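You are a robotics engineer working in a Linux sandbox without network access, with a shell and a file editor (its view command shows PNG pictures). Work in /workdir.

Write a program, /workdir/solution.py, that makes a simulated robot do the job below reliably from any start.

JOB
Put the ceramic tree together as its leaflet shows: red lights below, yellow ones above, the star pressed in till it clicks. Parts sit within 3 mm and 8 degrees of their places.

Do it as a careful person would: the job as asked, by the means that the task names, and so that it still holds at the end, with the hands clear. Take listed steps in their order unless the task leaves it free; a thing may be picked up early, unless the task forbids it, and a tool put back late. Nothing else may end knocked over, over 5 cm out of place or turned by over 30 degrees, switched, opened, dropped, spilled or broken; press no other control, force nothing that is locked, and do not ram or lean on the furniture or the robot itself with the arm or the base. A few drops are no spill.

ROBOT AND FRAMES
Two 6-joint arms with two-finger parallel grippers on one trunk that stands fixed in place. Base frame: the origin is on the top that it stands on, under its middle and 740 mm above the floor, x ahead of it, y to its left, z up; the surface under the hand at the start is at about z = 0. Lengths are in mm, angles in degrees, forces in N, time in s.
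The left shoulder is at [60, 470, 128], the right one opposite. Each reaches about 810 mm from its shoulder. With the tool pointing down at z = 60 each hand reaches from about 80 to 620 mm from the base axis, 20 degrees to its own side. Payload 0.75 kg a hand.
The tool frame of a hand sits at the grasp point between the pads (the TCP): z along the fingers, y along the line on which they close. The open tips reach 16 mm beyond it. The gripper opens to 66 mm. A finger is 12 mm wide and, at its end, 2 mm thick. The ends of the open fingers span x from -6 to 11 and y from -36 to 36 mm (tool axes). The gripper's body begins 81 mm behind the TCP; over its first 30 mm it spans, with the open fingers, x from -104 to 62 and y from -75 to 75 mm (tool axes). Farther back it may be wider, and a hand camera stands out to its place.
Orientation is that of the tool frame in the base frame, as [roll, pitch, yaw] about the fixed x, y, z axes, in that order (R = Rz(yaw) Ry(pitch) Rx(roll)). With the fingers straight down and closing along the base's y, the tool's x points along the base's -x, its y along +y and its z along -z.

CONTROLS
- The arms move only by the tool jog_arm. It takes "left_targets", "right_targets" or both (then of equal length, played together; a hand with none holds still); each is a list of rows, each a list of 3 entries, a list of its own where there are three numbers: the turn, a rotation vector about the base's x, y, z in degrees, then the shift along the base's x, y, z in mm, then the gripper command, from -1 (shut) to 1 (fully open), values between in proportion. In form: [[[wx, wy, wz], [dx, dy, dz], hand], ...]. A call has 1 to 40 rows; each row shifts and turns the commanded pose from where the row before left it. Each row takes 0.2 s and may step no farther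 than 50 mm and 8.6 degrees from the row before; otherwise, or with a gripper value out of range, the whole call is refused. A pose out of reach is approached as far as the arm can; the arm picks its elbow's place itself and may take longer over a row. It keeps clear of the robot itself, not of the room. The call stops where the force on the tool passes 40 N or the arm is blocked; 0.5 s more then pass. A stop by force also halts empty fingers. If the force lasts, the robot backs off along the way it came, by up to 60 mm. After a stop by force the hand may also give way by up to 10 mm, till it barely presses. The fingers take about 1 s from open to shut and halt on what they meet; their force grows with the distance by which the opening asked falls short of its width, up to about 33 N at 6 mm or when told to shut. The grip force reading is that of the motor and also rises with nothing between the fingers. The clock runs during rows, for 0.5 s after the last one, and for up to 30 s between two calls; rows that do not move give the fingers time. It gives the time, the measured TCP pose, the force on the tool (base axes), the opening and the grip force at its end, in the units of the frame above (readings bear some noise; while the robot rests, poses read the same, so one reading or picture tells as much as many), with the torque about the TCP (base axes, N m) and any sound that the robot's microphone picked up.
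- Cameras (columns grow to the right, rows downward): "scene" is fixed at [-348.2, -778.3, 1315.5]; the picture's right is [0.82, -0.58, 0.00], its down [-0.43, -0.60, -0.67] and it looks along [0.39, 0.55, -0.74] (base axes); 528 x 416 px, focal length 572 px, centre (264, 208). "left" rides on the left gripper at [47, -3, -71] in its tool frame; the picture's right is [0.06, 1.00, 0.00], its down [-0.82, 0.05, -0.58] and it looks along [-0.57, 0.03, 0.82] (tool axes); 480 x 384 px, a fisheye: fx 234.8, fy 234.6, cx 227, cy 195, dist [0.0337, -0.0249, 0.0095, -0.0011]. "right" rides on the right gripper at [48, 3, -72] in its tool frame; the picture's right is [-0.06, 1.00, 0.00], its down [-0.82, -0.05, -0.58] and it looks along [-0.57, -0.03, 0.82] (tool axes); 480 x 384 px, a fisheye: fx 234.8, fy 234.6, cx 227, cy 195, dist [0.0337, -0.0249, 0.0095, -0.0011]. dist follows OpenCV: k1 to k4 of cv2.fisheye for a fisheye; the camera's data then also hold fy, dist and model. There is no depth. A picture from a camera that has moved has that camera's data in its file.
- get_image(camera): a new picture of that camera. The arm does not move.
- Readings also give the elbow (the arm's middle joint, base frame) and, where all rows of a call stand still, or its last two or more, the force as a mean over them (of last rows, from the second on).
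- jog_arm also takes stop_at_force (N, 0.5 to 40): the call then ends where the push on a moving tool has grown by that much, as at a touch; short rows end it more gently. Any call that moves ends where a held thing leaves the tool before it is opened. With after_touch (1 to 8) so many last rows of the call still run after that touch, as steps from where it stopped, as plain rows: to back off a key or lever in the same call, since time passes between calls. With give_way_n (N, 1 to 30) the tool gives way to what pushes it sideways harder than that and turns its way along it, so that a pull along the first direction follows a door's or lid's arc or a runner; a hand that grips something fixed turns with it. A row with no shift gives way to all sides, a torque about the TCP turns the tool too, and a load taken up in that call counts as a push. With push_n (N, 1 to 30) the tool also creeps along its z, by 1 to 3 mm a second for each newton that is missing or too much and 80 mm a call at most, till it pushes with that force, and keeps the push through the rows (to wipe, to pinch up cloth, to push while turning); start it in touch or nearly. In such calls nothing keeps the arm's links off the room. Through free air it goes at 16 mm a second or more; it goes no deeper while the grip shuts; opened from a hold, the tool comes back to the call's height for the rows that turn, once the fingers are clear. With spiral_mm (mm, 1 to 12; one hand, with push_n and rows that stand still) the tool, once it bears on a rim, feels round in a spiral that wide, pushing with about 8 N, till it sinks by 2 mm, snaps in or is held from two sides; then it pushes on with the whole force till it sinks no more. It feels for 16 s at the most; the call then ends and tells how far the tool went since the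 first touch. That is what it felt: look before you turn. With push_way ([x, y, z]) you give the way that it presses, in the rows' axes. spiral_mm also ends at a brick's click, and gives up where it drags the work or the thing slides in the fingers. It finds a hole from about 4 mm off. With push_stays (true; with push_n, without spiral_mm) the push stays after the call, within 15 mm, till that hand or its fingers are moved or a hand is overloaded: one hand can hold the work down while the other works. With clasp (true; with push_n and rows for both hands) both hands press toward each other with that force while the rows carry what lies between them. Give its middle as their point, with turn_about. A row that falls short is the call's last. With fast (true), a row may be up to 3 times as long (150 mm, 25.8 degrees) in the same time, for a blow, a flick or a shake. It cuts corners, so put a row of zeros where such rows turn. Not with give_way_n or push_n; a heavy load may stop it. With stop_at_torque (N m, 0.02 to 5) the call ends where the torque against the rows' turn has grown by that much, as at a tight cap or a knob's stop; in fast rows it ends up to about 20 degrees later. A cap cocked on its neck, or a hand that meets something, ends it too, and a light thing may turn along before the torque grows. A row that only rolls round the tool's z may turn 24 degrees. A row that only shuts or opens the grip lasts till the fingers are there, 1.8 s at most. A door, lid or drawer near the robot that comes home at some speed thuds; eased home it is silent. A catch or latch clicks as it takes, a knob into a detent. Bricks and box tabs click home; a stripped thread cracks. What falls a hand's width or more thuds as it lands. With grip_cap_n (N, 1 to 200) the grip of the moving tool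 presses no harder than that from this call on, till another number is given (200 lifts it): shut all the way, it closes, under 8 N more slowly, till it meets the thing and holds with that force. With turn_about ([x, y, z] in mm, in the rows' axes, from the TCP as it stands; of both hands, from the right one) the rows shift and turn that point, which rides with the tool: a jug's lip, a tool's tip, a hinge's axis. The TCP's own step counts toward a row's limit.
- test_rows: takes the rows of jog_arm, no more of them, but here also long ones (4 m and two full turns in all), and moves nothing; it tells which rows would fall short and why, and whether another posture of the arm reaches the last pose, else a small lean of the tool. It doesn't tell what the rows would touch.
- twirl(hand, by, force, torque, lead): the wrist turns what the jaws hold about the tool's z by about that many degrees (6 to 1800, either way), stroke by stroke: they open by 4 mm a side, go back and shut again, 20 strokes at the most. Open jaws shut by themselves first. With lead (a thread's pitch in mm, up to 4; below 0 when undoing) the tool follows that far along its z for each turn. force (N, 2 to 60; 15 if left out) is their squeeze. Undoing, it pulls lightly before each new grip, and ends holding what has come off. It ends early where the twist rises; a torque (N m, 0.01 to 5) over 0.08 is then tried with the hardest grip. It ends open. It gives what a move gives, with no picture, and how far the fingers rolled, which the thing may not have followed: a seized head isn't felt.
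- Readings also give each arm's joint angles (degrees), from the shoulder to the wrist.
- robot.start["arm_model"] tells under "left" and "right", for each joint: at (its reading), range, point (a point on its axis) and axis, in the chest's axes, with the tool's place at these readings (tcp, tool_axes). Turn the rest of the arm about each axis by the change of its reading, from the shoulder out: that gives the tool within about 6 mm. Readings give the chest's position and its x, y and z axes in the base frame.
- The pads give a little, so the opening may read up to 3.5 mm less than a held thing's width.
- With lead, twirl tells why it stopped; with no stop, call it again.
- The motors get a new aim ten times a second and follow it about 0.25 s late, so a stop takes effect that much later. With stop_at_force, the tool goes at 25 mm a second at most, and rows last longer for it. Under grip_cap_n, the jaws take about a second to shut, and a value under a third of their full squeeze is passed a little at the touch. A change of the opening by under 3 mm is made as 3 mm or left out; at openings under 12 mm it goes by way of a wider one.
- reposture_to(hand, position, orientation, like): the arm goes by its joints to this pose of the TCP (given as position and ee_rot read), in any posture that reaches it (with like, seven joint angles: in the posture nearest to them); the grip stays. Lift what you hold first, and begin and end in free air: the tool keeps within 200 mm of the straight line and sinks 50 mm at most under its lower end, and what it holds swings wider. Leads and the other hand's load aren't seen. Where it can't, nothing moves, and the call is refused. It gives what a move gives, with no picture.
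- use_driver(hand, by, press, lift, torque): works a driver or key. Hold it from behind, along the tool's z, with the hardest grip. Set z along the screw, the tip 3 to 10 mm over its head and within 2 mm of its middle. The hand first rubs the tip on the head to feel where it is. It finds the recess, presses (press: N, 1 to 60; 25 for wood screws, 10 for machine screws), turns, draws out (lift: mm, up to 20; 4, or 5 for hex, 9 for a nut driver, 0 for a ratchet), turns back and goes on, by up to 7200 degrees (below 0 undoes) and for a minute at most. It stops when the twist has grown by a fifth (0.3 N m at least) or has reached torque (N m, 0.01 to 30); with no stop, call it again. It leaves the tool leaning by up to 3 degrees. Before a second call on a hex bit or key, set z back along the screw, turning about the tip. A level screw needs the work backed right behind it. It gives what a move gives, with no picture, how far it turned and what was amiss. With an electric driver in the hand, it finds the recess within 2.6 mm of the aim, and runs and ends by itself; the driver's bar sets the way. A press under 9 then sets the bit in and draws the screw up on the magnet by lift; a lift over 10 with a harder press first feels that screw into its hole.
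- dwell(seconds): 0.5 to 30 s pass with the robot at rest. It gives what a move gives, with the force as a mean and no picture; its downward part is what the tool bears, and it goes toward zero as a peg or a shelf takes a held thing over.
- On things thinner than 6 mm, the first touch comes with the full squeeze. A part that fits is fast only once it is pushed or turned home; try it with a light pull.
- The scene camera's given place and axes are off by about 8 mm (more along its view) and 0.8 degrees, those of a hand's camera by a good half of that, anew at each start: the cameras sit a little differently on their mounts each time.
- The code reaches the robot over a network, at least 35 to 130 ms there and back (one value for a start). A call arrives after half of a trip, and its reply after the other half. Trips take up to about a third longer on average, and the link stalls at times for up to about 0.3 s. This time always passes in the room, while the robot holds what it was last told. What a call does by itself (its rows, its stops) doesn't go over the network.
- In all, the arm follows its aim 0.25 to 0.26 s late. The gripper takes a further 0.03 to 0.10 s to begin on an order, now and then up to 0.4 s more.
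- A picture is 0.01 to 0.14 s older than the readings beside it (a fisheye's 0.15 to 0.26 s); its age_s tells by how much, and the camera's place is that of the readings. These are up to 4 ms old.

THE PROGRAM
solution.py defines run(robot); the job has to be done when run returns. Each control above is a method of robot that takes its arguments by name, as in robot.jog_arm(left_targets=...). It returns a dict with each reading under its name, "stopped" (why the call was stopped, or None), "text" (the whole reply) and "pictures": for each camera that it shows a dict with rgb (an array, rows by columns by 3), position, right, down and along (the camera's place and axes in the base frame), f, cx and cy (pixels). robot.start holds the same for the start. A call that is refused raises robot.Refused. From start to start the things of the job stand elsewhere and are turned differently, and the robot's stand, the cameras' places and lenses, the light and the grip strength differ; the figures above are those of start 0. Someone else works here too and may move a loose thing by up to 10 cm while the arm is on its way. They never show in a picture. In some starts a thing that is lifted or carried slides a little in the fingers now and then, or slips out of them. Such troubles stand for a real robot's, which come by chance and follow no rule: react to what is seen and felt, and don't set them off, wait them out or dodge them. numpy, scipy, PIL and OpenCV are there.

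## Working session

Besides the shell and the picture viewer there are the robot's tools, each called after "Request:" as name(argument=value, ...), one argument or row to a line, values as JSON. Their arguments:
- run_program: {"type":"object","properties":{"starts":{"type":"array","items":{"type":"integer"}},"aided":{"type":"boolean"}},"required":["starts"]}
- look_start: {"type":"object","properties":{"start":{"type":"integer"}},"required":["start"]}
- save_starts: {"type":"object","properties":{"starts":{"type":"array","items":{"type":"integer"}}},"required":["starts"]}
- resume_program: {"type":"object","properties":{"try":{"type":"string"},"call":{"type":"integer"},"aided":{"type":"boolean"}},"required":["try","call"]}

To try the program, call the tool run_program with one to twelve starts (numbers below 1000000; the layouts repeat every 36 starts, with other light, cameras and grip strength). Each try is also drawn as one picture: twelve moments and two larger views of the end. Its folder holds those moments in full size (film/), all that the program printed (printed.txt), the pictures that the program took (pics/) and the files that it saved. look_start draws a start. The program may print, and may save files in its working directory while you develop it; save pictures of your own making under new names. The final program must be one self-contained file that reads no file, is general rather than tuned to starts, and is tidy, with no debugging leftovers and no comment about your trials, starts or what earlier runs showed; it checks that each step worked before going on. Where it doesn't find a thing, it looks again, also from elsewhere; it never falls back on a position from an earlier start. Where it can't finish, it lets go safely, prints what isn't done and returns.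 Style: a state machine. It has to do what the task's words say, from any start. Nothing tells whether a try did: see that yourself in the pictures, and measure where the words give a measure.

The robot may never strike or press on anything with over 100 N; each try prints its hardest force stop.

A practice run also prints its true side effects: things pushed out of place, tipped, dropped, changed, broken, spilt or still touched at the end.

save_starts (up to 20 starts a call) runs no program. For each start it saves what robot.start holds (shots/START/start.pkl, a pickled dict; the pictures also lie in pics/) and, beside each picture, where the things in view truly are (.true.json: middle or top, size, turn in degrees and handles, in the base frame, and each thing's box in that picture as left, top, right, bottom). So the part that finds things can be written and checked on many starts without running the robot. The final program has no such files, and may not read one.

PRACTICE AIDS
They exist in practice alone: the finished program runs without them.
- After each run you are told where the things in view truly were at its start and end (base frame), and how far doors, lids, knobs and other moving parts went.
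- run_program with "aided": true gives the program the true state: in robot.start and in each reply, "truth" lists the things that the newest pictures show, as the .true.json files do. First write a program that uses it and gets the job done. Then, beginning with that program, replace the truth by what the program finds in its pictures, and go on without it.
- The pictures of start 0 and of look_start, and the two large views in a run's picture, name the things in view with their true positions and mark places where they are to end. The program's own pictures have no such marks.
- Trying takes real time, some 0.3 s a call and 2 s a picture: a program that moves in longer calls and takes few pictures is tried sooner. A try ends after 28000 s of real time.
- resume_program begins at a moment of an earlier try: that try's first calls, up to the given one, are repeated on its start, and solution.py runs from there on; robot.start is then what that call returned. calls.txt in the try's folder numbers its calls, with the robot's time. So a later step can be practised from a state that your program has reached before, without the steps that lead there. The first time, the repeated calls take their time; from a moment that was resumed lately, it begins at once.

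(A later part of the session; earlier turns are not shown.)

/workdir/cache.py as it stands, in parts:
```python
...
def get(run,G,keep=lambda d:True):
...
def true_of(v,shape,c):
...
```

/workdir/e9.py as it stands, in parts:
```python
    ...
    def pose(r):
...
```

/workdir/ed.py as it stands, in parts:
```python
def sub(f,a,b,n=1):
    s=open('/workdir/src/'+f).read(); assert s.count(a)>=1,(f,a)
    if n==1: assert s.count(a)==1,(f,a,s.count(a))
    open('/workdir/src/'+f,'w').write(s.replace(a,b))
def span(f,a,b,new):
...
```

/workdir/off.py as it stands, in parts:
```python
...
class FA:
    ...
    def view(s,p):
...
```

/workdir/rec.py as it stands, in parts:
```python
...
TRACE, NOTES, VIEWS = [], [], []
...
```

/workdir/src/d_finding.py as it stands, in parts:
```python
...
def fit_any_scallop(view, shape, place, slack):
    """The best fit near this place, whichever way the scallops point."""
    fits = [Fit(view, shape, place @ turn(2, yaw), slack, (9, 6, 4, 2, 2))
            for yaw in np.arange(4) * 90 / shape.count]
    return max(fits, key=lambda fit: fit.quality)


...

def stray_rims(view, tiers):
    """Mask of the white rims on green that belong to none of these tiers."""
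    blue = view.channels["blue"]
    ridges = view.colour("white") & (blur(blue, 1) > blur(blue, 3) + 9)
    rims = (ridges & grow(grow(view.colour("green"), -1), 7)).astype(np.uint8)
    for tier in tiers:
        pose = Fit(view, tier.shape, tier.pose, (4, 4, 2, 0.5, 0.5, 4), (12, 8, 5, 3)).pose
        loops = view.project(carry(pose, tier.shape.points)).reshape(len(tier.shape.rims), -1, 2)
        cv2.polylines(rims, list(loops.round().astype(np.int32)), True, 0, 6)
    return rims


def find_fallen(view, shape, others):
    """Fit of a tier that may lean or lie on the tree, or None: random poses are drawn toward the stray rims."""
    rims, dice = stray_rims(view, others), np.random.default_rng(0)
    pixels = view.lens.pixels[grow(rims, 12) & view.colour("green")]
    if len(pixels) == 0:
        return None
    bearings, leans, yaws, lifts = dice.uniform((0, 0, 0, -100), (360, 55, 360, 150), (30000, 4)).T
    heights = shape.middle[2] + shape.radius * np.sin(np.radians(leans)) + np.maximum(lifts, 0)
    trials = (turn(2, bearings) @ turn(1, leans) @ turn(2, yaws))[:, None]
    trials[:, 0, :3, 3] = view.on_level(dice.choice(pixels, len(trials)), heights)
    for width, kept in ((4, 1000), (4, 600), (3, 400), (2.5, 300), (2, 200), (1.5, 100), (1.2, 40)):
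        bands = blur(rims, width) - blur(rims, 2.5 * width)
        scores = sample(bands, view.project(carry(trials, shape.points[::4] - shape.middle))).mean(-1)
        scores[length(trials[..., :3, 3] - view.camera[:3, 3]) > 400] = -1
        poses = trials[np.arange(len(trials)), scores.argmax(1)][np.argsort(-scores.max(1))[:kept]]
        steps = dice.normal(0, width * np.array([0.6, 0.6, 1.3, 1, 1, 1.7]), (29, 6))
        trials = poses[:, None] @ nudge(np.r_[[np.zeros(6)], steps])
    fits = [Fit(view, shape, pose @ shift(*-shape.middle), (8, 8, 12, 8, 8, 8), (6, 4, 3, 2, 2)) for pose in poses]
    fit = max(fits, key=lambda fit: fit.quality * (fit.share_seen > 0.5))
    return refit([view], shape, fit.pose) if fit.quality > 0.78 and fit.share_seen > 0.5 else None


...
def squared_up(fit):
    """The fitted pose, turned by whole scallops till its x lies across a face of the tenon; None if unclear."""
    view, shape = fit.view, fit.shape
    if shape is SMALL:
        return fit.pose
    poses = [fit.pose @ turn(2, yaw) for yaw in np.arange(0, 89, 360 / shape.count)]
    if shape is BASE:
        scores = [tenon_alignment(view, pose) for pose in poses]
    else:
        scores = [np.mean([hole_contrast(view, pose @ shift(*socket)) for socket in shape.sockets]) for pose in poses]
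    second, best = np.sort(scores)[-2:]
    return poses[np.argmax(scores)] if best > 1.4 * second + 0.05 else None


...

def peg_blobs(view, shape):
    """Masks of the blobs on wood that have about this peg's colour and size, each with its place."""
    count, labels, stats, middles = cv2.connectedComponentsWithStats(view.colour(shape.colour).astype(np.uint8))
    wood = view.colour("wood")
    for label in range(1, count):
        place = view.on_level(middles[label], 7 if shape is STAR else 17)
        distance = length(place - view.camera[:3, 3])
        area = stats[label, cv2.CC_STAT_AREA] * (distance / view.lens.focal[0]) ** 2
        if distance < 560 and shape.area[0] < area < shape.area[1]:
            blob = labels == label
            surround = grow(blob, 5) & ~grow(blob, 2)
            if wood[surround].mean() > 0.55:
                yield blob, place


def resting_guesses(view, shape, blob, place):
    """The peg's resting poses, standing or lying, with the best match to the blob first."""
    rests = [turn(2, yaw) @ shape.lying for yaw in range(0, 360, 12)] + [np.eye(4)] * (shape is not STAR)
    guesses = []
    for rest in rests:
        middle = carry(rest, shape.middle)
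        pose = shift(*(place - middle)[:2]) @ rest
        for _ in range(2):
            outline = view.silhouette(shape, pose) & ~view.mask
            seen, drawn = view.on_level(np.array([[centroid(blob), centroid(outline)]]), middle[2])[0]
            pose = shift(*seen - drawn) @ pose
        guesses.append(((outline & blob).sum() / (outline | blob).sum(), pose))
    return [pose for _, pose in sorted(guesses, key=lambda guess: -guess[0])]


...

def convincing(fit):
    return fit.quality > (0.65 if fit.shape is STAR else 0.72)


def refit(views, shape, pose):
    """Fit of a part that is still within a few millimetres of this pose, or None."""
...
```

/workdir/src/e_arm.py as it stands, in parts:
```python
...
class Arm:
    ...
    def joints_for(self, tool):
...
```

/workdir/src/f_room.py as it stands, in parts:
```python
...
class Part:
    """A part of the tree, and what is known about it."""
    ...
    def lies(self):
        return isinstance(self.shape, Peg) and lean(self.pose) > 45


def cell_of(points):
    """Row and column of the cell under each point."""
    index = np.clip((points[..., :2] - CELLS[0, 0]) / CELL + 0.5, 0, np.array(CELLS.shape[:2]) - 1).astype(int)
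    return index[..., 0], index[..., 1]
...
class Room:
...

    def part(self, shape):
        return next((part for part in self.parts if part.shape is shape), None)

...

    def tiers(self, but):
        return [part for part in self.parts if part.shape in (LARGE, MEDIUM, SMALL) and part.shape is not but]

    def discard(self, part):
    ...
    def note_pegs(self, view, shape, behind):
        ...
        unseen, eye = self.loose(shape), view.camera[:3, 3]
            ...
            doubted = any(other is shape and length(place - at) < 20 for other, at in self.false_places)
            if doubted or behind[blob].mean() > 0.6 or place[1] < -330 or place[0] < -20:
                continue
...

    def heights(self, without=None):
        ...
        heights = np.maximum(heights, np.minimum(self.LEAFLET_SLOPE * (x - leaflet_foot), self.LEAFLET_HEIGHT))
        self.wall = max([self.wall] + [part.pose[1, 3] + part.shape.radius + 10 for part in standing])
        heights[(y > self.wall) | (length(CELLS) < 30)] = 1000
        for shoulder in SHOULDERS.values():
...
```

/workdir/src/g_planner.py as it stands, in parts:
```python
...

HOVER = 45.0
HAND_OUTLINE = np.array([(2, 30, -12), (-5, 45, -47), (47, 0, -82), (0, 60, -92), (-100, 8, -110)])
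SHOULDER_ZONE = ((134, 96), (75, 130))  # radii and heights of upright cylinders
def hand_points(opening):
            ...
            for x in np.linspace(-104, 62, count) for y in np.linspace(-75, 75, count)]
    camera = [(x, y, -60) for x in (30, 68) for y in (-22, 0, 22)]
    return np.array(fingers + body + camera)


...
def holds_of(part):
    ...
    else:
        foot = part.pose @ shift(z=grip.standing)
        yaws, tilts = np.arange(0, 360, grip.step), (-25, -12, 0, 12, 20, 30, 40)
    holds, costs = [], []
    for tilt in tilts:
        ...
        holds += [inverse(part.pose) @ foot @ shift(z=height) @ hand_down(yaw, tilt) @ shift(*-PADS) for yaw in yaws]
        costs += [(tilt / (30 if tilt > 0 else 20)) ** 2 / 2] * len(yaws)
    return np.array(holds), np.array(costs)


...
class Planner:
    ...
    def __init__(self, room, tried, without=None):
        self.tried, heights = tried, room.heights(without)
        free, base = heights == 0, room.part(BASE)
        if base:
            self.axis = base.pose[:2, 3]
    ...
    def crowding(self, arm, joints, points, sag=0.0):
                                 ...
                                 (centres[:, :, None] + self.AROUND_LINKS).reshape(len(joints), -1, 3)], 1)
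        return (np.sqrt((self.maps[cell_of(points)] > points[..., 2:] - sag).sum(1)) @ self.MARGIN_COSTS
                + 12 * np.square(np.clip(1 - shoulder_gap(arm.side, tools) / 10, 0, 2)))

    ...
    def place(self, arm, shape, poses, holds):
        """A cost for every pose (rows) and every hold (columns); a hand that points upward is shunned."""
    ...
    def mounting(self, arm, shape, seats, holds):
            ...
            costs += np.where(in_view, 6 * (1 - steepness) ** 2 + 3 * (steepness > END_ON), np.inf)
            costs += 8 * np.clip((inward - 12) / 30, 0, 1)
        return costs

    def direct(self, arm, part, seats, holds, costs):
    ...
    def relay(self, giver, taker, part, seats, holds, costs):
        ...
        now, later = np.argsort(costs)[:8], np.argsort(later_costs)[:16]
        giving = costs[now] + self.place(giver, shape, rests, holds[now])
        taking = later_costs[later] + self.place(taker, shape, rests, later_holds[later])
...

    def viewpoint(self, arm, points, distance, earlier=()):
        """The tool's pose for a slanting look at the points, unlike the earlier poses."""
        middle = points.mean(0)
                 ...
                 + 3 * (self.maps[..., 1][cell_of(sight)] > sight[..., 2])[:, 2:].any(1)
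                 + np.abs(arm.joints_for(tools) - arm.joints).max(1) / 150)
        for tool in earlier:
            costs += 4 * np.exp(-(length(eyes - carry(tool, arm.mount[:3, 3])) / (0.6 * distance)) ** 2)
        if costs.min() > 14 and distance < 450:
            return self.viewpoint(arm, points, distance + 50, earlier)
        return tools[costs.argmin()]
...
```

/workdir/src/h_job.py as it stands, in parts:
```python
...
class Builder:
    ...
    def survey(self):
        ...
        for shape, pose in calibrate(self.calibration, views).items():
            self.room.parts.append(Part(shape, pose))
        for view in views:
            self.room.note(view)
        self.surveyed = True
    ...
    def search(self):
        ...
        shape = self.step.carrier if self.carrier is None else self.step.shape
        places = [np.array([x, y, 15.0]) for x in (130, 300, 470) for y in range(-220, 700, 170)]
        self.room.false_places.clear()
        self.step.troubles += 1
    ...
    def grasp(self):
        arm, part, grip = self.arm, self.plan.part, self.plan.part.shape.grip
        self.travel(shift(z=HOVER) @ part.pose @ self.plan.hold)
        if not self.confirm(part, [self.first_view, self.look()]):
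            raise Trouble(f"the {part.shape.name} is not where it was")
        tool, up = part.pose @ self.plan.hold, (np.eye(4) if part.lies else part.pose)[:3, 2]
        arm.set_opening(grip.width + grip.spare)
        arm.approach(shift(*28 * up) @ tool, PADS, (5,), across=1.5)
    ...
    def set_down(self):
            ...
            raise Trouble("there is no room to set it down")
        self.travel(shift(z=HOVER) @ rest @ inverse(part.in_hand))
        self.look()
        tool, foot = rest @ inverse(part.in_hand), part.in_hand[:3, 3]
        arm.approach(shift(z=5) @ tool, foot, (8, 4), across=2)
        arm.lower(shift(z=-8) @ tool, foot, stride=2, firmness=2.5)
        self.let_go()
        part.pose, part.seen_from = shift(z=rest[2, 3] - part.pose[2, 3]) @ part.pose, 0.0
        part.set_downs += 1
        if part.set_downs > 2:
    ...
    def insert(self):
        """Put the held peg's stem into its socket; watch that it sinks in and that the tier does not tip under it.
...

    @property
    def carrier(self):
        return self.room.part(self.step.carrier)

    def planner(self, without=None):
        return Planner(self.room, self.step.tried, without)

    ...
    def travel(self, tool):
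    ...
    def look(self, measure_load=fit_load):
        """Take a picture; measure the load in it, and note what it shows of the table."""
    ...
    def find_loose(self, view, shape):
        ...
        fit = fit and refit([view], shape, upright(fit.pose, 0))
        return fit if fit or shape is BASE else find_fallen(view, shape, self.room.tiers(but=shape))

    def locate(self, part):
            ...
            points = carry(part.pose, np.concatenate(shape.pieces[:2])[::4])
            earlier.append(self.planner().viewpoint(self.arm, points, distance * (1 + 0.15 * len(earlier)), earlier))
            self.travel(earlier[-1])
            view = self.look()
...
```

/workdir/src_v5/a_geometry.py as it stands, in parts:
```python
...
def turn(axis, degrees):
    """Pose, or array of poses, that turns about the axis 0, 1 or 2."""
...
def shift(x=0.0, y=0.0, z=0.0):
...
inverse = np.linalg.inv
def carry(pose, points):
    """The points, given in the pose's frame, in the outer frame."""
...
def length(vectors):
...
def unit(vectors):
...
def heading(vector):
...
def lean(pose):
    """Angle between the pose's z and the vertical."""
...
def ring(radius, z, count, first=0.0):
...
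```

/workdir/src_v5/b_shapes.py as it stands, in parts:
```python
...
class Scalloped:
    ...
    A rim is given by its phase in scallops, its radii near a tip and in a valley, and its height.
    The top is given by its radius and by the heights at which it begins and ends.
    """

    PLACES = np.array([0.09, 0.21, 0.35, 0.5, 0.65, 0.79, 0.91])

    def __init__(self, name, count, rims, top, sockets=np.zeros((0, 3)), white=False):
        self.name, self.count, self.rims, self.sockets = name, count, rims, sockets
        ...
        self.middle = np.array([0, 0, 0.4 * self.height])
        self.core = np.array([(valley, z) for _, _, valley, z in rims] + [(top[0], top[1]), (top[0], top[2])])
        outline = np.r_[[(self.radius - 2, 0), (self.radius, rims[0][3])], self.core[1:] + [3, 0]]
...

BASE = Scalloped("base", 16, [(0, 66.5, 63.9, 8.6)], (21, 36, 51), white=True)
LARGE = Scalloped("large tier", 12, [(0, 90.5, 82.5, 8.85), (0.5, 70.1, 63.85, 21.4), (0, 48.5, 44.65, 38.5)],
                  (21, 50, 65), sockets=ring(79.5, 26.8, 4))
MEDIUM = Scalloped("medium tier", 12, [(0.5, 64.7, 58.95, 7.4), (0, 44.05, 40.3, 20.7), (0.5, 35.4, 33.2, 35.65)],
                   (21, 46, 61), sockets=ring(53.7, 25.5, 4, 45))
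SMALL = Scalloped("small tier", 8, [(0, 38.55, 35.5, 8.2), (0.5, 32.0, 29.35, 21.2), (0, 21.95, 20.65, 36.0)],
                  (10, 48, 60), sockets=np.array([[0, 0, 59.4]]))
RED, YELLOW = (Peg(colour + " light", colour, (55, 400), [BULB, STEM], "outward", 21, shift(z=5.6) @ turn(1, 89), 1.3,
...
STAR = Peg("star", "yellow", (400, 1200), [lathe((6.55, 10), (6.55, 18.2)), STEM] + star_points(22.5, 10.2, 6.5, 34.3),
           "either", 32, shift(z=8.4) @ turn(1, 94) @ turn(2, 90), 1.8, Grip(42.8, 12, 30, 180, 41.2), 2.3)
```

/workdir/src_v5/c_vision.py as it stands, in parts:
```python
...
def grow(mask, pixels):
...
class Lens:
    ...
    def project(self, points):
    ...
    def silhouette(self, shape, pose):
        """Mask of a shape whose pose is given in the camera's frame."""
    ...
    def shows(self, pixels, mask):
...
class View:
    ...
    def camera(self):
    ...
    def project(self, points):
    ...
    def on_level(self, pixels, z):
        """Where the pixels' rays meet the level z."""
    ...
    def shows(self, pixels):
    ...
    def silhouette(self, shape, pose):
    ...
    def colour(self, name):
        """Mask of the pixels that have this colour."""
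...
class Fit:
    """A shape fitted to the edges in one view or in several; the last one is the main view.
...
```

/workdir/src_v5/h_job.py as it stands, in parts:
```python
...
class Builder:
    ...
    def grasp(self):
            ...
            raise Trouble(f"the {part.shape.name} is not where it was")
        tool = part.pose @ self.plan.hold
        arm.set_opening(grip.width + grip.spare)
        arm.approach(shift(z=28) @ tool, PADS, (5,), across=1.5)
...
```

```bash
cd /workdir; cat > /tmp/e1.py <<'E'
import sys; sys.path.insert(0,'/workdir')
from ed import *
sub('g_planner.py','''    camera = [(x, y, -60) for x in (30, 68) for y in (-22, 0, 22)]
    return np.array(fingers + body + camera)''','''    cameras = [(x, y, z) for x, z in ((30, -60), (68, -60), (-120, -110), (-120, -150)) for y in (-22, 0, 22)]
    return np.array(fingers + body + cameras)''')
sub('g_planner.py','''        free, base = heights == 0, room.part(BASE)
''','''        free, base, self.sill = heights == 0, room.part(BASE), room.sill
''')
sub('g_planner.py','''        return (np.sqrt((self.maps[cell_of(points)] > points[..., 2:] - sag).sum(1)) @ self.MARGIN_COSTS
''','''        touching = self.maps[cell_of(points)] > points[..., 2:] - sag
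        touching[..., 0] |= ((points > self.sill[0]) & (points < self.sill[1])).all(-1)
        return (np.sqrt(touching.sum(1)) @ self.MARGIN_COSTS
''')
sub('f_room.py','''    def part(self, shape):''','''    @property
    def sill(self):
        """Two corners of a box round the window sill, which juts out from the left wall."""
        return np.array([(-500, self.wall - 66, 225), (290, 1000, 340)])

    def part(self, shape):''')
sub('f_room.py','''        self.wall = max([self.wall] + [part.pose[1, 3] + part.shape.radius + 10 for part in standing])
''','')
sub('f_room.py',''' or place[0] < -20:''',''' or place[0] < -75:''')
sub('h_job.py','''            self.room.parts.append(Part(shape, pose))
        for view''','''            self.room.parts.append(Part(shape, pose))
            self.room.wall = max(self.room.wall, pose[1, 3] + shape.radius + 50)
        for view''')
E
python3 /tmp/e1.py; cat plan36.py | head -40
```

```text
from dev import *
import json,time
SH={'tree base':BASE,'large tree tier':LARGE,'medium tree tier':MEDIUM,'small tree tier':SMALL,'red peg light':RED,'yellow peg light':YELLOW,'star':STAR}
class R:
    Refused=ValueError
def things(s):
    T={}
    for f in glob.glob(f'shots/{s}/pics/*.true.json'):
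        for t in json.load(open(f))['things']: T[t['name'],tuple(t['centre'])]=t
    return list(T.values())
def build(s,rng):
    r=R(); r.start=pickle.load(open(f'shots/{s}/start.pkl','rb')); b=Builder(r); room=b.room; room.bare[:]=True
    x=CELLS[...,0]; foot=max(560,max(t['centre'][0]+t['size'][0]/2+25 for t in things(s) if t['name'] in SH)); room.bare[x>foot]=False; room.bare[x<-40]=False
    for t in things(s):
        c=t['centre']; n=t['name']
        if n in SH:
            sh=SH[n]
            if sh is STAR or t['tilt']>45: p=turn(2,rng.uniform(0,360))@sh.lying; p=shift(*(c-carry(p,sh.middle))[:2])@p
            else: p=shift(c[0],c[1],0)@turn(2,t['yaw'])
            room.parts.append(Part(sh,p)); room.parts[-1].squared=True
        elif 'leaflet' not in n:
            a,bb=t['size'][:2]; P=carry(shift(*c)@turn(2,t['yaw']),[(i*a/2,j*bb/2,0) for i in(-1,1) for j in(-1,1)]); f=grow(footprint(P),2); room.bare[f]=False
            if t['size'][2]<30: room.timber[f]=True
    return b
if __name__=='__main__':
  for s in map(int,sys.argv[1:]):
    b=build(s,np.random.default_rng(s)); out=[]; t0=time.time()
    for st in b.steps:
        b.step=st; L=b.room.loose(st.shape)
        if not L: out.append('-'); continue
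        for hop in range(6):
            plans=[p for p in map(b.plan_for,b.in_the_way()) if p.arm]
            pl=min(plans or map(b.plan_for,b.room.loose(st.shape)),key=lambda p:p.cost)
            if pl.arm is None: out.append(st.shape.name[0]+':INF'); break
            b.arm=pl.arm; part=pl.part; tilt=180-lean(part.pose@pl.hold); part.in_hand=inverse(pl.hold); b.arm.load=part; p2=b.plan_for(part)
            if not p2.direct:
                P=b.planner(); held=(pl.hold[None],np.zeros(1))
                _,_,rest=min((P.relay(b.arm,tk,part,b.seats_for(part),*held) for tk in b.arms.values()),key=lambda o:o[0]); part.pose=rest; part.set_downs+=1
                out.append(f'[{part.shape.name[:3]}{pl.arm.side[0]}{tilt:.0f}/{pl.cost:.0f}]')
            else: out.append(f'{st.shape.name[0]}{"R" if pl.arm.side=="right" else ""}{tilt:.0f}'+(f'/{pl.cost:.0f}' if pl.cost>5.5 else '')); seat=b.best_seat()
```

```bash
cd /workdir; cat > /tmp/e1.py <<'E'
import sys; sys.path.insert(0,'/workdir')
from ed import *
# shapes
sub('b_shapes.py','''    The top is given by its radius and by the heights at which it begins and ends.
''','''    The top is given by its radius and by the heights at which it begins and ends.
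    `toppled` is the lean that it has when it lies on its side.
''')
sub('b_shapes.py','''top, sockets=np.zeros((0, 3)), white=False):''','''top, toppled, sockets=np.zeros((0, 3)), white=False):''')
sub('b_shapes.py','''        self.core = np.array(''','''        self.area = np.multiply((0.7, 4), self.radius ** 2)
        self.lying = shift(z=-carry(turn(1, toppled), (self.radius - 5, 0, rims[0][3]))[2]) @ turn(1, toppled)
        self.core = np.array(''')
sub('b_shapes.py','(21, 36, 51), white','(21, 36, 51), 135, white')
sub('b_shapes.py','(21, 50, 65), sockets','(21, 50, 65), 142, sockets')
sub('b_shapes.py','(21, 46, 61), sockets','(21, 46, 61), 132, sockets')
sub('b_shapes.py','(10, 48, 60), sockets','(10, 48, 60), 118, sockets')
# finding
span('d_finding.py','def peg_blobs','def resting_guesses','''def blobs_on_wood(view, shape, coloured):
    """Masks of the coloured blobs on wood that have about this shape's size, each with its place."""
    count, labels, stats, middles = cv2.connectedComponentsWithStats(coloured.astype(np.uint8))
    wood = view.colour("wood")
    for label in range(1, count):
        place = view.on_level(middles[label], 7 if shape is STAR else 17)
        distance = length(place - view.camera[:3, 3])
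        area = stats[label, cv2.CC_STAT_AREA] * (distance / view.lens.focal[0]) ** 2
        if distance < 560 and shape.area[0] < area < shape.area[1]:
            blob = labels == label
            surround = grow(blob, 5) & ~grow(blob, 2)
            if wood[surround].mean() > (0.55 if isinstance(shape, Peg) else 0.3):
                yield blob, place


def peg_blobs(view, shape):
    return blobs_on_wood(view, shape, view.colour(shape.colour))


''')
sub('d_finding.py','''def resting_guesses(view, shape, blob, place):
    """The peg's resting poses, standing or lying, with the best match to the blob first."""''','''def resting_guesses(view, shape, blob, place, hidden=False):
    """The shape's resting poses, standing or lying, with the best match to the blob first."""''')
sub('d_finding.py','view.silhouette(shape, pose) & ~view.mask\n            seen','view.silhouette(shape, pose) & ~(view.mask | hidden)\n            seen')
sub('d_finding.py','''def convincing(fit):''','''def find_toppled(view, shape, others):
    """Fit of a tier that lies on its side, or None. Unless the view shows its rims, it is a mere guess."""
    hidden = grow(np.any([view.silhouette(other.shape, other.pose) for other in others], 0), 3)
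    green = grow(grow(view.colour("green"), 5), -3) & ~hidden
    for blob, place in blobs_on_wood(view, shape, grow(grow(green, -4), 4)):
        guesses = resting_guesses(view, shape, blob, place, hidden)[:3]
        fit = max((fit_any_scallop(view, shape, guess, (5, 5, 5, 10, 3, 8)) for guess in guesses),
                  key=lambda fit: fit.quality)
        if convincing(fit) and unit(carry(inverse(fit.pose), view.camera[:3, 3]))[2] > 0.2:
            return fit
        outline = view.silhouette(shape, guesses[0]) & ~(view.mask | hidden)
        if (outline & blob).sum() > 0.65 * (outline | blob).sum():
            fit.pose, fit.quality = guesses[0], 0.0
            return fit
    return None


def convincing(fit):''')
sub('d_finding.py','''    fits = [Fit(view, shape, place @ turn(2, yaw), slack, (9, 6, 4, 2, 2))
''','''    fits = [Fit(view, shape, place @ turn(2, yaw), slack, (9, 6, 4, 2, 2), axes=shift(*-place[:3, 3]) @ place)
''')
sub('d_finding.py','''    """The best fit near this place, whichever way the scallops point."""''','''    """The best fit near this place, whichever way the scallops point; the slack is given in its axes."""''')
sub('d_finding.py','''    if shape is SMALL:
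        return fit.pose
''','''    if shape is SMALL or not convincing(fit):
        return fit.pose if convincing(fit) else None
''')
sub('d_finding.py','''    fit = max(fits, key=lambda fit: fit.quality * (fit.share_seen > 0.5))
    return refit([view], shape, fit.pose) if fit.quality > 0.78 and fit.share_seen > 0.5 else None
''','''    fits = [fit for fit in fits if fit.quality > 0.78 and fit.share_seen > 0.5 and lean(fit.pose) < 55]
    return refit([view], shape, max(fits, key=lambda fit: fit.quality).pose) if fits else None
''')
# room
sub('f_room.py','''        return isinstance(self.shape, Peg) and lean(self.pose) > 45
''','''        return isinstance(self.shape, Peg) and lean(self.pose) > 45

    @property
    def toppled(self):
        return isinstance(self.shape, Scalloped) and lean(self.pose) > 90
''')
sub('f_room.py','''    def tiers(self, but):
        return [part for part in self.parts if part.shape in (LARGE, MEDIUM, SMALL) and part.shape is not but]
''','''    def ceramics(self, but):
        return [part for part in self.parts if isinstance(part.shape, Scalloped) and part.shape is not but]
''')
sub('d_finding.py','''    for tier in tiers:
        pose = Fit(view, tier.shape, tier.pose, (4, 4, 2, 0.5, 0.5, 4), (12, 8, 5, 3)).pose
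        loops = view.project(carry(pose, tier.shape.points)).reshape(len(tier.shape.rims), -1, 2)
''','''    for part in parts:
        pose = Fit(view, part.shape, part.pose, (4, 4, 2, 0.5, 0.5, 4), (12, 8, 5, 3)).pose
        loops = view.project(carry(pose, part.shape.points)).reshape(len(part.shape.rims), -1, 2)
''')
sub('d_finding.py','''def stray_rims(view, tiers):
    """Mask of the white rims on green that belong to none of these tiers."""''','''def stray_rims(view, parts):
    """Mask of the white rims on green that belong to none of these parts."""''')
sub('d_finding.py','def find_fallen','def find_leaning')
# planner
sub('g_planner.py','''        yaws, tilts = np.arange(0, 360, grip.step), (-25, -12, 0, 12, 20, 30, 40)
''','''        yaws, tilts = np.arange(0, 360, grip.step), (-70, -77, -84, -91) if part.toppled else (-25, -12, 0, 12, 20, 30, 40)
''')
sub('g_planner.py','''        costs += [(tilt / (30 if tilt > 0 else 20)) ** 2 / 2] * len(yaws)
    return np.array(holds), np.array(costs)
''','''        costs += [(tilt / (70 if part.toppled else 30 if tilt > 0 else 20)) ** 2 / 2] * len(yaws)
    return np.array(holds), np.array(costs)


def on_rim(shape, holds):
    """For each hold, the pose in which the part is let go, in the frame of its rest.

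    A tier that is held from its side is stood on its rim, to keep the hand off the table; it settles from there.
    """
    back = -np.moveaxis(holds[..., :3, 2], -1, 0)
    excess = np.maximum(np.degrees(np.arccos(back[2].clip(-1, 1))) - FLATTEST_HAND, 0) * isinstance(shape, Scalloped)
    pivot = turn(2, heading(back)) @ shift(6 - shape.radius)
    return pivot @ turn(1, -excess) @ inverse(pivot)
''')
sub('g_planner.py','''HOVER = 45.0
''','''HOVER, FLATTEST_HAND = 45.0, 55.0
''')
sub('g_planner.py','''            costs += 8 * np.clip((inward - 12) / 30, 0, 1)
        return costs
''','''            return costs + 8 * np.clip((inward - 12) / 30, 0, 1)
        return np.where(-holds[:, 2, 2] > np.cos(np.radians(FLATTEST_HAND)), costs, np.inf)
''')
sub('g_planner.py','''self.place(giver, shape, rests, holds[now])''','''self.place(giver, shape, rests, on_rim(shape, holds[now]) @ holds[now])''')
sub('g_planner.py','''    def viewpoint(self, arm, points, distance, earlier=()):
        """The tool's pose for a slanting look at the points, unlike the earlier poses."""''','''    def viewpoint(self, arm, points, distance, earlier=(), facing=(0, 0, 1)):
        """The tool's pose for a slanting look at points that face this way, unlike the earlier poses."""''')
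sub('g_planner.py','''                 + np.abs(arm.joints_for(tools) - arm.joints).max(1) / 150)
''','''                 + 20 * np.maximum(0.45 - unit(eyes - middle) @ facing, 0)
                 + np.abs(arm.joints_for(tools) - arm.joints).max(1) / 150)
''')
sub('g_planner.py','distance + 50, earlier)','distance + 50, earlier, facing)')
# job
sub('h_job.py','''            earlier.append(self.planner().viewpoint(self.arm, points, distance * (1 + 0.15 * len(earlier)), earlier))
''','''            facing = (np.eye(4) if part.lies else part.pose)[:3, 2]
            earlier.append(self.planner().viewpoint(self.arm, points, distance * (1 + 0.15 * len(earlier)), earlier, facing))
''')
sub('h_job.py','''        return fit if fit or shape is BASE else find_fallen(view, shape, self.room.tiers(but=shape))
''','''        if fit or shape is BASE:
            return fit
        others = self.room.ceramics(but=shape)
        return find_leaning(view, shape, others) or find_toppled(view, shape, others)
''')
sub('h_job.py','''        self.travel(shift(z=HOVER) @ part.pose @ self.plan.hold)
        if not self.confirm''','''        up = -(part.pose @ self.plan.hold)[:3, 2] if part.toppled else part.top_side
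        self.travel(shift(*HOVER * up) @ part.pose @ self.plan.hold)
        if not self.confirm''')
sub('h_job.py','''        tool, up = part.pose @ self.plan.hold, (np.eye(4) if part.lies else part.pose)[:3, 2]
''','''        tool = part.pose @ self.plan.hold
''')
sub('h_job.py','''            facing = (np.eye(4) if part.lies else part.pose)[:3, 2]
            earlier.append(self.planner().viewpoint(self.arm, points, distance * (1 + 0.15 * len(earlier)), earlier, facing))
''','''            farther = 1 + 0.15 * len(earlier)
            earlier.append(self.planner().viewpoint(self.arm, points, farther * distance, earlier, part.top_side))
''')
sub('f_room.py','''    @property
    def toppled(self):''','''    @property
    def top_side(self):
        return (np.eye(4) if self.lies else self.pose)[:3, 2]

    @property
    def toppled(self):''')
sub('h_job.py','''        self.travel(shift(z=HOVER) @ rest @ inverse(part.in_hand))
        self.look()
        tool, foot = rest @ inverse(part.in_hand), part.in_hand[:3, 3]
''','''        release = rest @ on_rim(part.shape, inverse(part.in_hand))
        self.travel(shift(z=HOVER) @ release @ inverse(part.in_hand))
        self.look()
        tool, foot = release @ inverse(part.in_hand), part.in_hand[:3, 3]
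''')
sub('h_job.py','''        part.pose, part.seen_from = shift(z=rest[2, 3] - part.pose[2, 3]) @ part.pose, 0.0
''','''        part.pose, part.seen_from, part.squared = rest, 0.0, False
''')
sub('h_job.py','''        places = [np.array([x, y, 15.0]) for x in (130, 300, 470) for y in range(-220, 700, 170)]
''','''        places = [np.array([x, y, 15.0]) for x in (0, 150, 310, 470) for y in range(-220, 700 if x else 300, 170)]
''')
E
python3 /tmp/e1.py; cat > f7.py <<'E'
"""f7.py shape run:from...: toppled finder on recorded views"""
from cache import *
G=globals(); NOTES=[]; exec(''.join(open(f).read() for f in sorted(glob.glob('src/[a-h]_*.py'))),G)
shape=G[sys.argv[1]]; ims=[];L=[]
for a in sys.argv[2:]:
    run,first=a.split(':'); out=[]; t0=None
    for v in get(run,G,lambda d:int(first)<=d['call']<int(first)+90):
        t=true_of(v,shape,0); t0=t or t0
        if not t0: continue
        seen=v.shows(v.project(np.array(t0['centre'])+ring(shape.radius*.8,0,12))).mean(); d=length(v.camera[:3,3]-t0['centre'])
        others=[Part(s,p) for s,p,m in v.parts if isinstance(s,Scalloped) and s is not shape]
        f=find_toppled(v,shape,others)
        if f:
            e=length(carry(f.pose,(0,0,shape.height/2))-t0['centre'])
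            out.append(f'{v.call}:e{e:.0f}/h{heading(f.pose[:,2]):.0f}/l{lean(f.pose):.0f}/a{np.degrees(np.arccos(unit(carry(inverse(f.pose),v.camera[:3,3]))[2])):.0f}'+('/q%.2f'%f.quality if f.quality else ''))
        elif seen>.7 and d<350 and t: out.append(f'{v.call}:-')
    print(run[-7:],*out)
E
export OMP_NUM_THREADS=1 OPENBLAS_NUM_THREADS=1; python3 f7.py SMALL 029_start32:551 029_start35:534 029_start30:541; python3 f7.py MEDIUM 028_start24:339 028_start11:333 028_start26:340 028_start30:269
```

```text
start32 559:e11/h48/l118/a110 561:e7/h36/l118/a100 563:e29/h-108/l118/a121 565:e8/h45/l118/a78/q0.92 567:e10/h48/l118/a104 569:e13/h48/l118/a92 573:e3/h60/l118/a88 599:e12/h24/l118/a108 603:e22/h-108/l118/a88 625:e10/h48/l118/a107 627:e13/h48/l118/a91
start35 534:- 539:e23/h48/l118/a78 542:e6/h-144/l118/a79 544:e5/h-132/l118/a95 548:e16/h-108/l118/a90 550:- 552:e5/h-120/l118/a96 554:e1/h-120/l118/a118 556:e25/h120/l118/a91 564:e4/h-144/l118/a77 585:e26/h120/l118/a108 587:- 591:e9/h-120/l118/a87 593:- 595:e7/h-144/l118/a148 598:- 600:e23/h84/l118/a104 603:e24/h60/l118/a75 605:e27/h48/l118/a65 609:e14/h-36/l118/a88 615:e17/h-156/l118/a124 621:e13/h-144/l118/a136
start30 545:e6/h106/l118/a58/q0.84 548:- 550:e20/h-72/l118/a86 561:- 563:e8/h0/l0/a26 565:e26/h0/l0/a56 567:- 569:- 574:e5/h96/l118/a127 577:- 579:e25/h0/l0/a55 581:e7/h84/l118/a148 584:- 587:e9/h108/l118/a171 591:e4/h96/l118/a114 594:- 596:e4/h120/l118/a137 598:e7/h84/l118/a147 601:- 604:e7/h84/l118/a128 608:e5/h120/l118/a89 611:e9/h0/l0/a27 613:e15/h132/l118/a91 615:e7/h84/l118/a147 618:- 620:e10/h0/l0/a24 624:e6/h108/l118/a92 627:e9/h0/l0/a29 629:e12/h132/l118/a92
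start24 339:e3/h-60/l132/a105 341:- 368:e40/h36/l132/a78 394:e5/h-60/l132/a111 420:e28/h72/l132/a81
start11 335:e11/h-144/l132/a116 338:- 340:e10/h-132/l132/a142 356:- 358:e241/h180/l132/a106 360:e8/h-144/l132/a116 376:e45/h-12/l132/a113 378:e9/h-144/l132/a121 380:e9/h-132/l132/a111 382:e46/h36/l132/a107 386:- 399:e12/h-132/l132/a116 421:e9/h-144/l132/a119
start26 340:e4/h96/l132/a116 347:e4/h108/l132/a130 360:e8/h96/l132/a99 362:e5/h96/l132/a116 364:e6/h96/l132/a146 369:e4/h108/l132/a139 371:e4/h108/l132/a136 373:e39/h-84/l132/a91 405:e9/h120/l132/a169
start30 269:e12/h72/l132/a131 271:e3/h-49/l133/a78/q0.78 276:e36/h60/l132/a122 278:e9/h-48/l132/a117 290:e10/h-48/l132/a130 292:e5/h-60/l132/a118 310:e5/h-24/l132/a154 312:e39/h60/l132/a118 316:e4/h-36/l132/a143 320:e4/h-60/l132/a140 322:e20/h48/l132/a140 324:e7/h-48/l132/a128
```

```bash
cd /workdir && ls && wc -l src/*.py && cat mk.sh && cat x4.py && cat ed.py
```

```text
__pycache__
a1.py
a2.py
a3.py
a4.py
a5.py
a6.py
a7.py
a8.py
a9.py
b1.py
b2.py
b3.py
b4.py
b5.py
ba1.py
ba2.py
c1.py
c2.py
c3.py
cache.py
cal1.py
cal2.py
cal3.py
chain.py
d1.py
d10.py
d2.py
d3.py
d4.py
d5.py
d6.py
d7.py
d8.py
d9.py
data.py
dev.py
e1.py
e2.py
e3.py
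e4.py
e5.py
e6.py
e7.py
e8.py
e9.py
ed.py
f1.py
f2.py
f3.py
f4.py
f5.py
f6.py
f7.py
fake1.py
fing1.py
geo1.py
geo2.py
geo3.py
kin.py
lib0.py
lib1.py
m1.py
m2.py
m3.py
m4.py
m5.py
m6.py
mk.sh
montage.py
off.py
p1.py
p2.py
p3.py
p4.py
pics
plan36.py
plot.py
r1.py
r2.py
r3.py
r4.py
r5.py
r6.py
r7.py
r8.py
r9.py
rec.py
replay.py
runs
shots
sm.sh
solution.py
src
src_v1
src_v2
src_v3
src_v4
src_v5
start0
summ.py
t1.py
t2.py
t3.py
t4.py
tl.py
tmp
tools_view.py
tr.sh
vis0.py
x1.py
x2.py
x3.py
x4.py
   200 src/a_geometry.py
   155 src/b_shapes.py
   204 src/c_vision.py
   299 src/d_finding.py
   221 src/e_arm.py
   144 src/f_room.py
   241 src/g_planner.py
   558 src/h_job.py
  2022 total
#!/bin/bash
# mk.sh [extra.py]: development build
cd /workdir; cat src/[a-h]_*.py rec.py $1 > solution.py; python3 -m py_compile solution.py


class Dev(Builder):
    """lets parts go on purpose, to practise the recovery"""
    N = {'large tier': 0, 'medium tier': 2, 'small tier': 3, 'star': 2, 'red light': 0, 'yellow light': 0}
    def __init__(s, robot):
        super().__init__(robot); s.rng = np.random.default_rng(int(abs(robot.start['left_position'][0]) * 10)); s.drops = dict(s.N)
    def travel(s, tool):
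        arm = s.arm; load = arm.load
        if load and s.drops[load.shape.name] > 0 and s.rng.random() < (0.55 if isinstance(load.shape, Scalloped) else 0.9):
            s.drops[load.shape.name] -= 1
            path = s.planner().way(arm, tool); k = s.rng.integers(len(path) // 4, len(path) + 1)
            if k: arm.follow(path[:k])
            at = (arm.tool @ load.in_hand)[:3, 3]
            arm.set_opening(load.shape.grip.width + 12); arm.set_opening(0)
            raise Trouble(f'dev drop {length((at - s.carrier.pose[:3, 3])[:2]):.0f} off, z {at[2]:.0f}')
        super().travel(tool)
    def inspect(s):
        try: return super().inspect()
        finally:
            p = s.plan.part
            if p.failures: NOTES.append(f'[landed {length((p.pose - s.carrier.pose)[:2, 3]):.0f} off, z {p.pose[2, 3]:.0f} lean {lean(p.pose):.0f} {"" if p in s.room.parts else "LOST"}]')
def sub(f,a,b,n=1):
    s=open('/workdir/src/'+f).read(); assert s.count(a)>=1,(f,a)
    if n==1: assert s.count(a)==1,(f,a,s.count(a))
    open('/workdir/src/'+f,'w').write(s.replace(a,b))
def span(f,a,b,new):
    s=open('/workdir/src/'+f).read(); i=s.index(a); j=s.index(b,i) if b else len(s); open('/workdir/src/'+f,'w').write(s[:i]+new+s[j:])
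```

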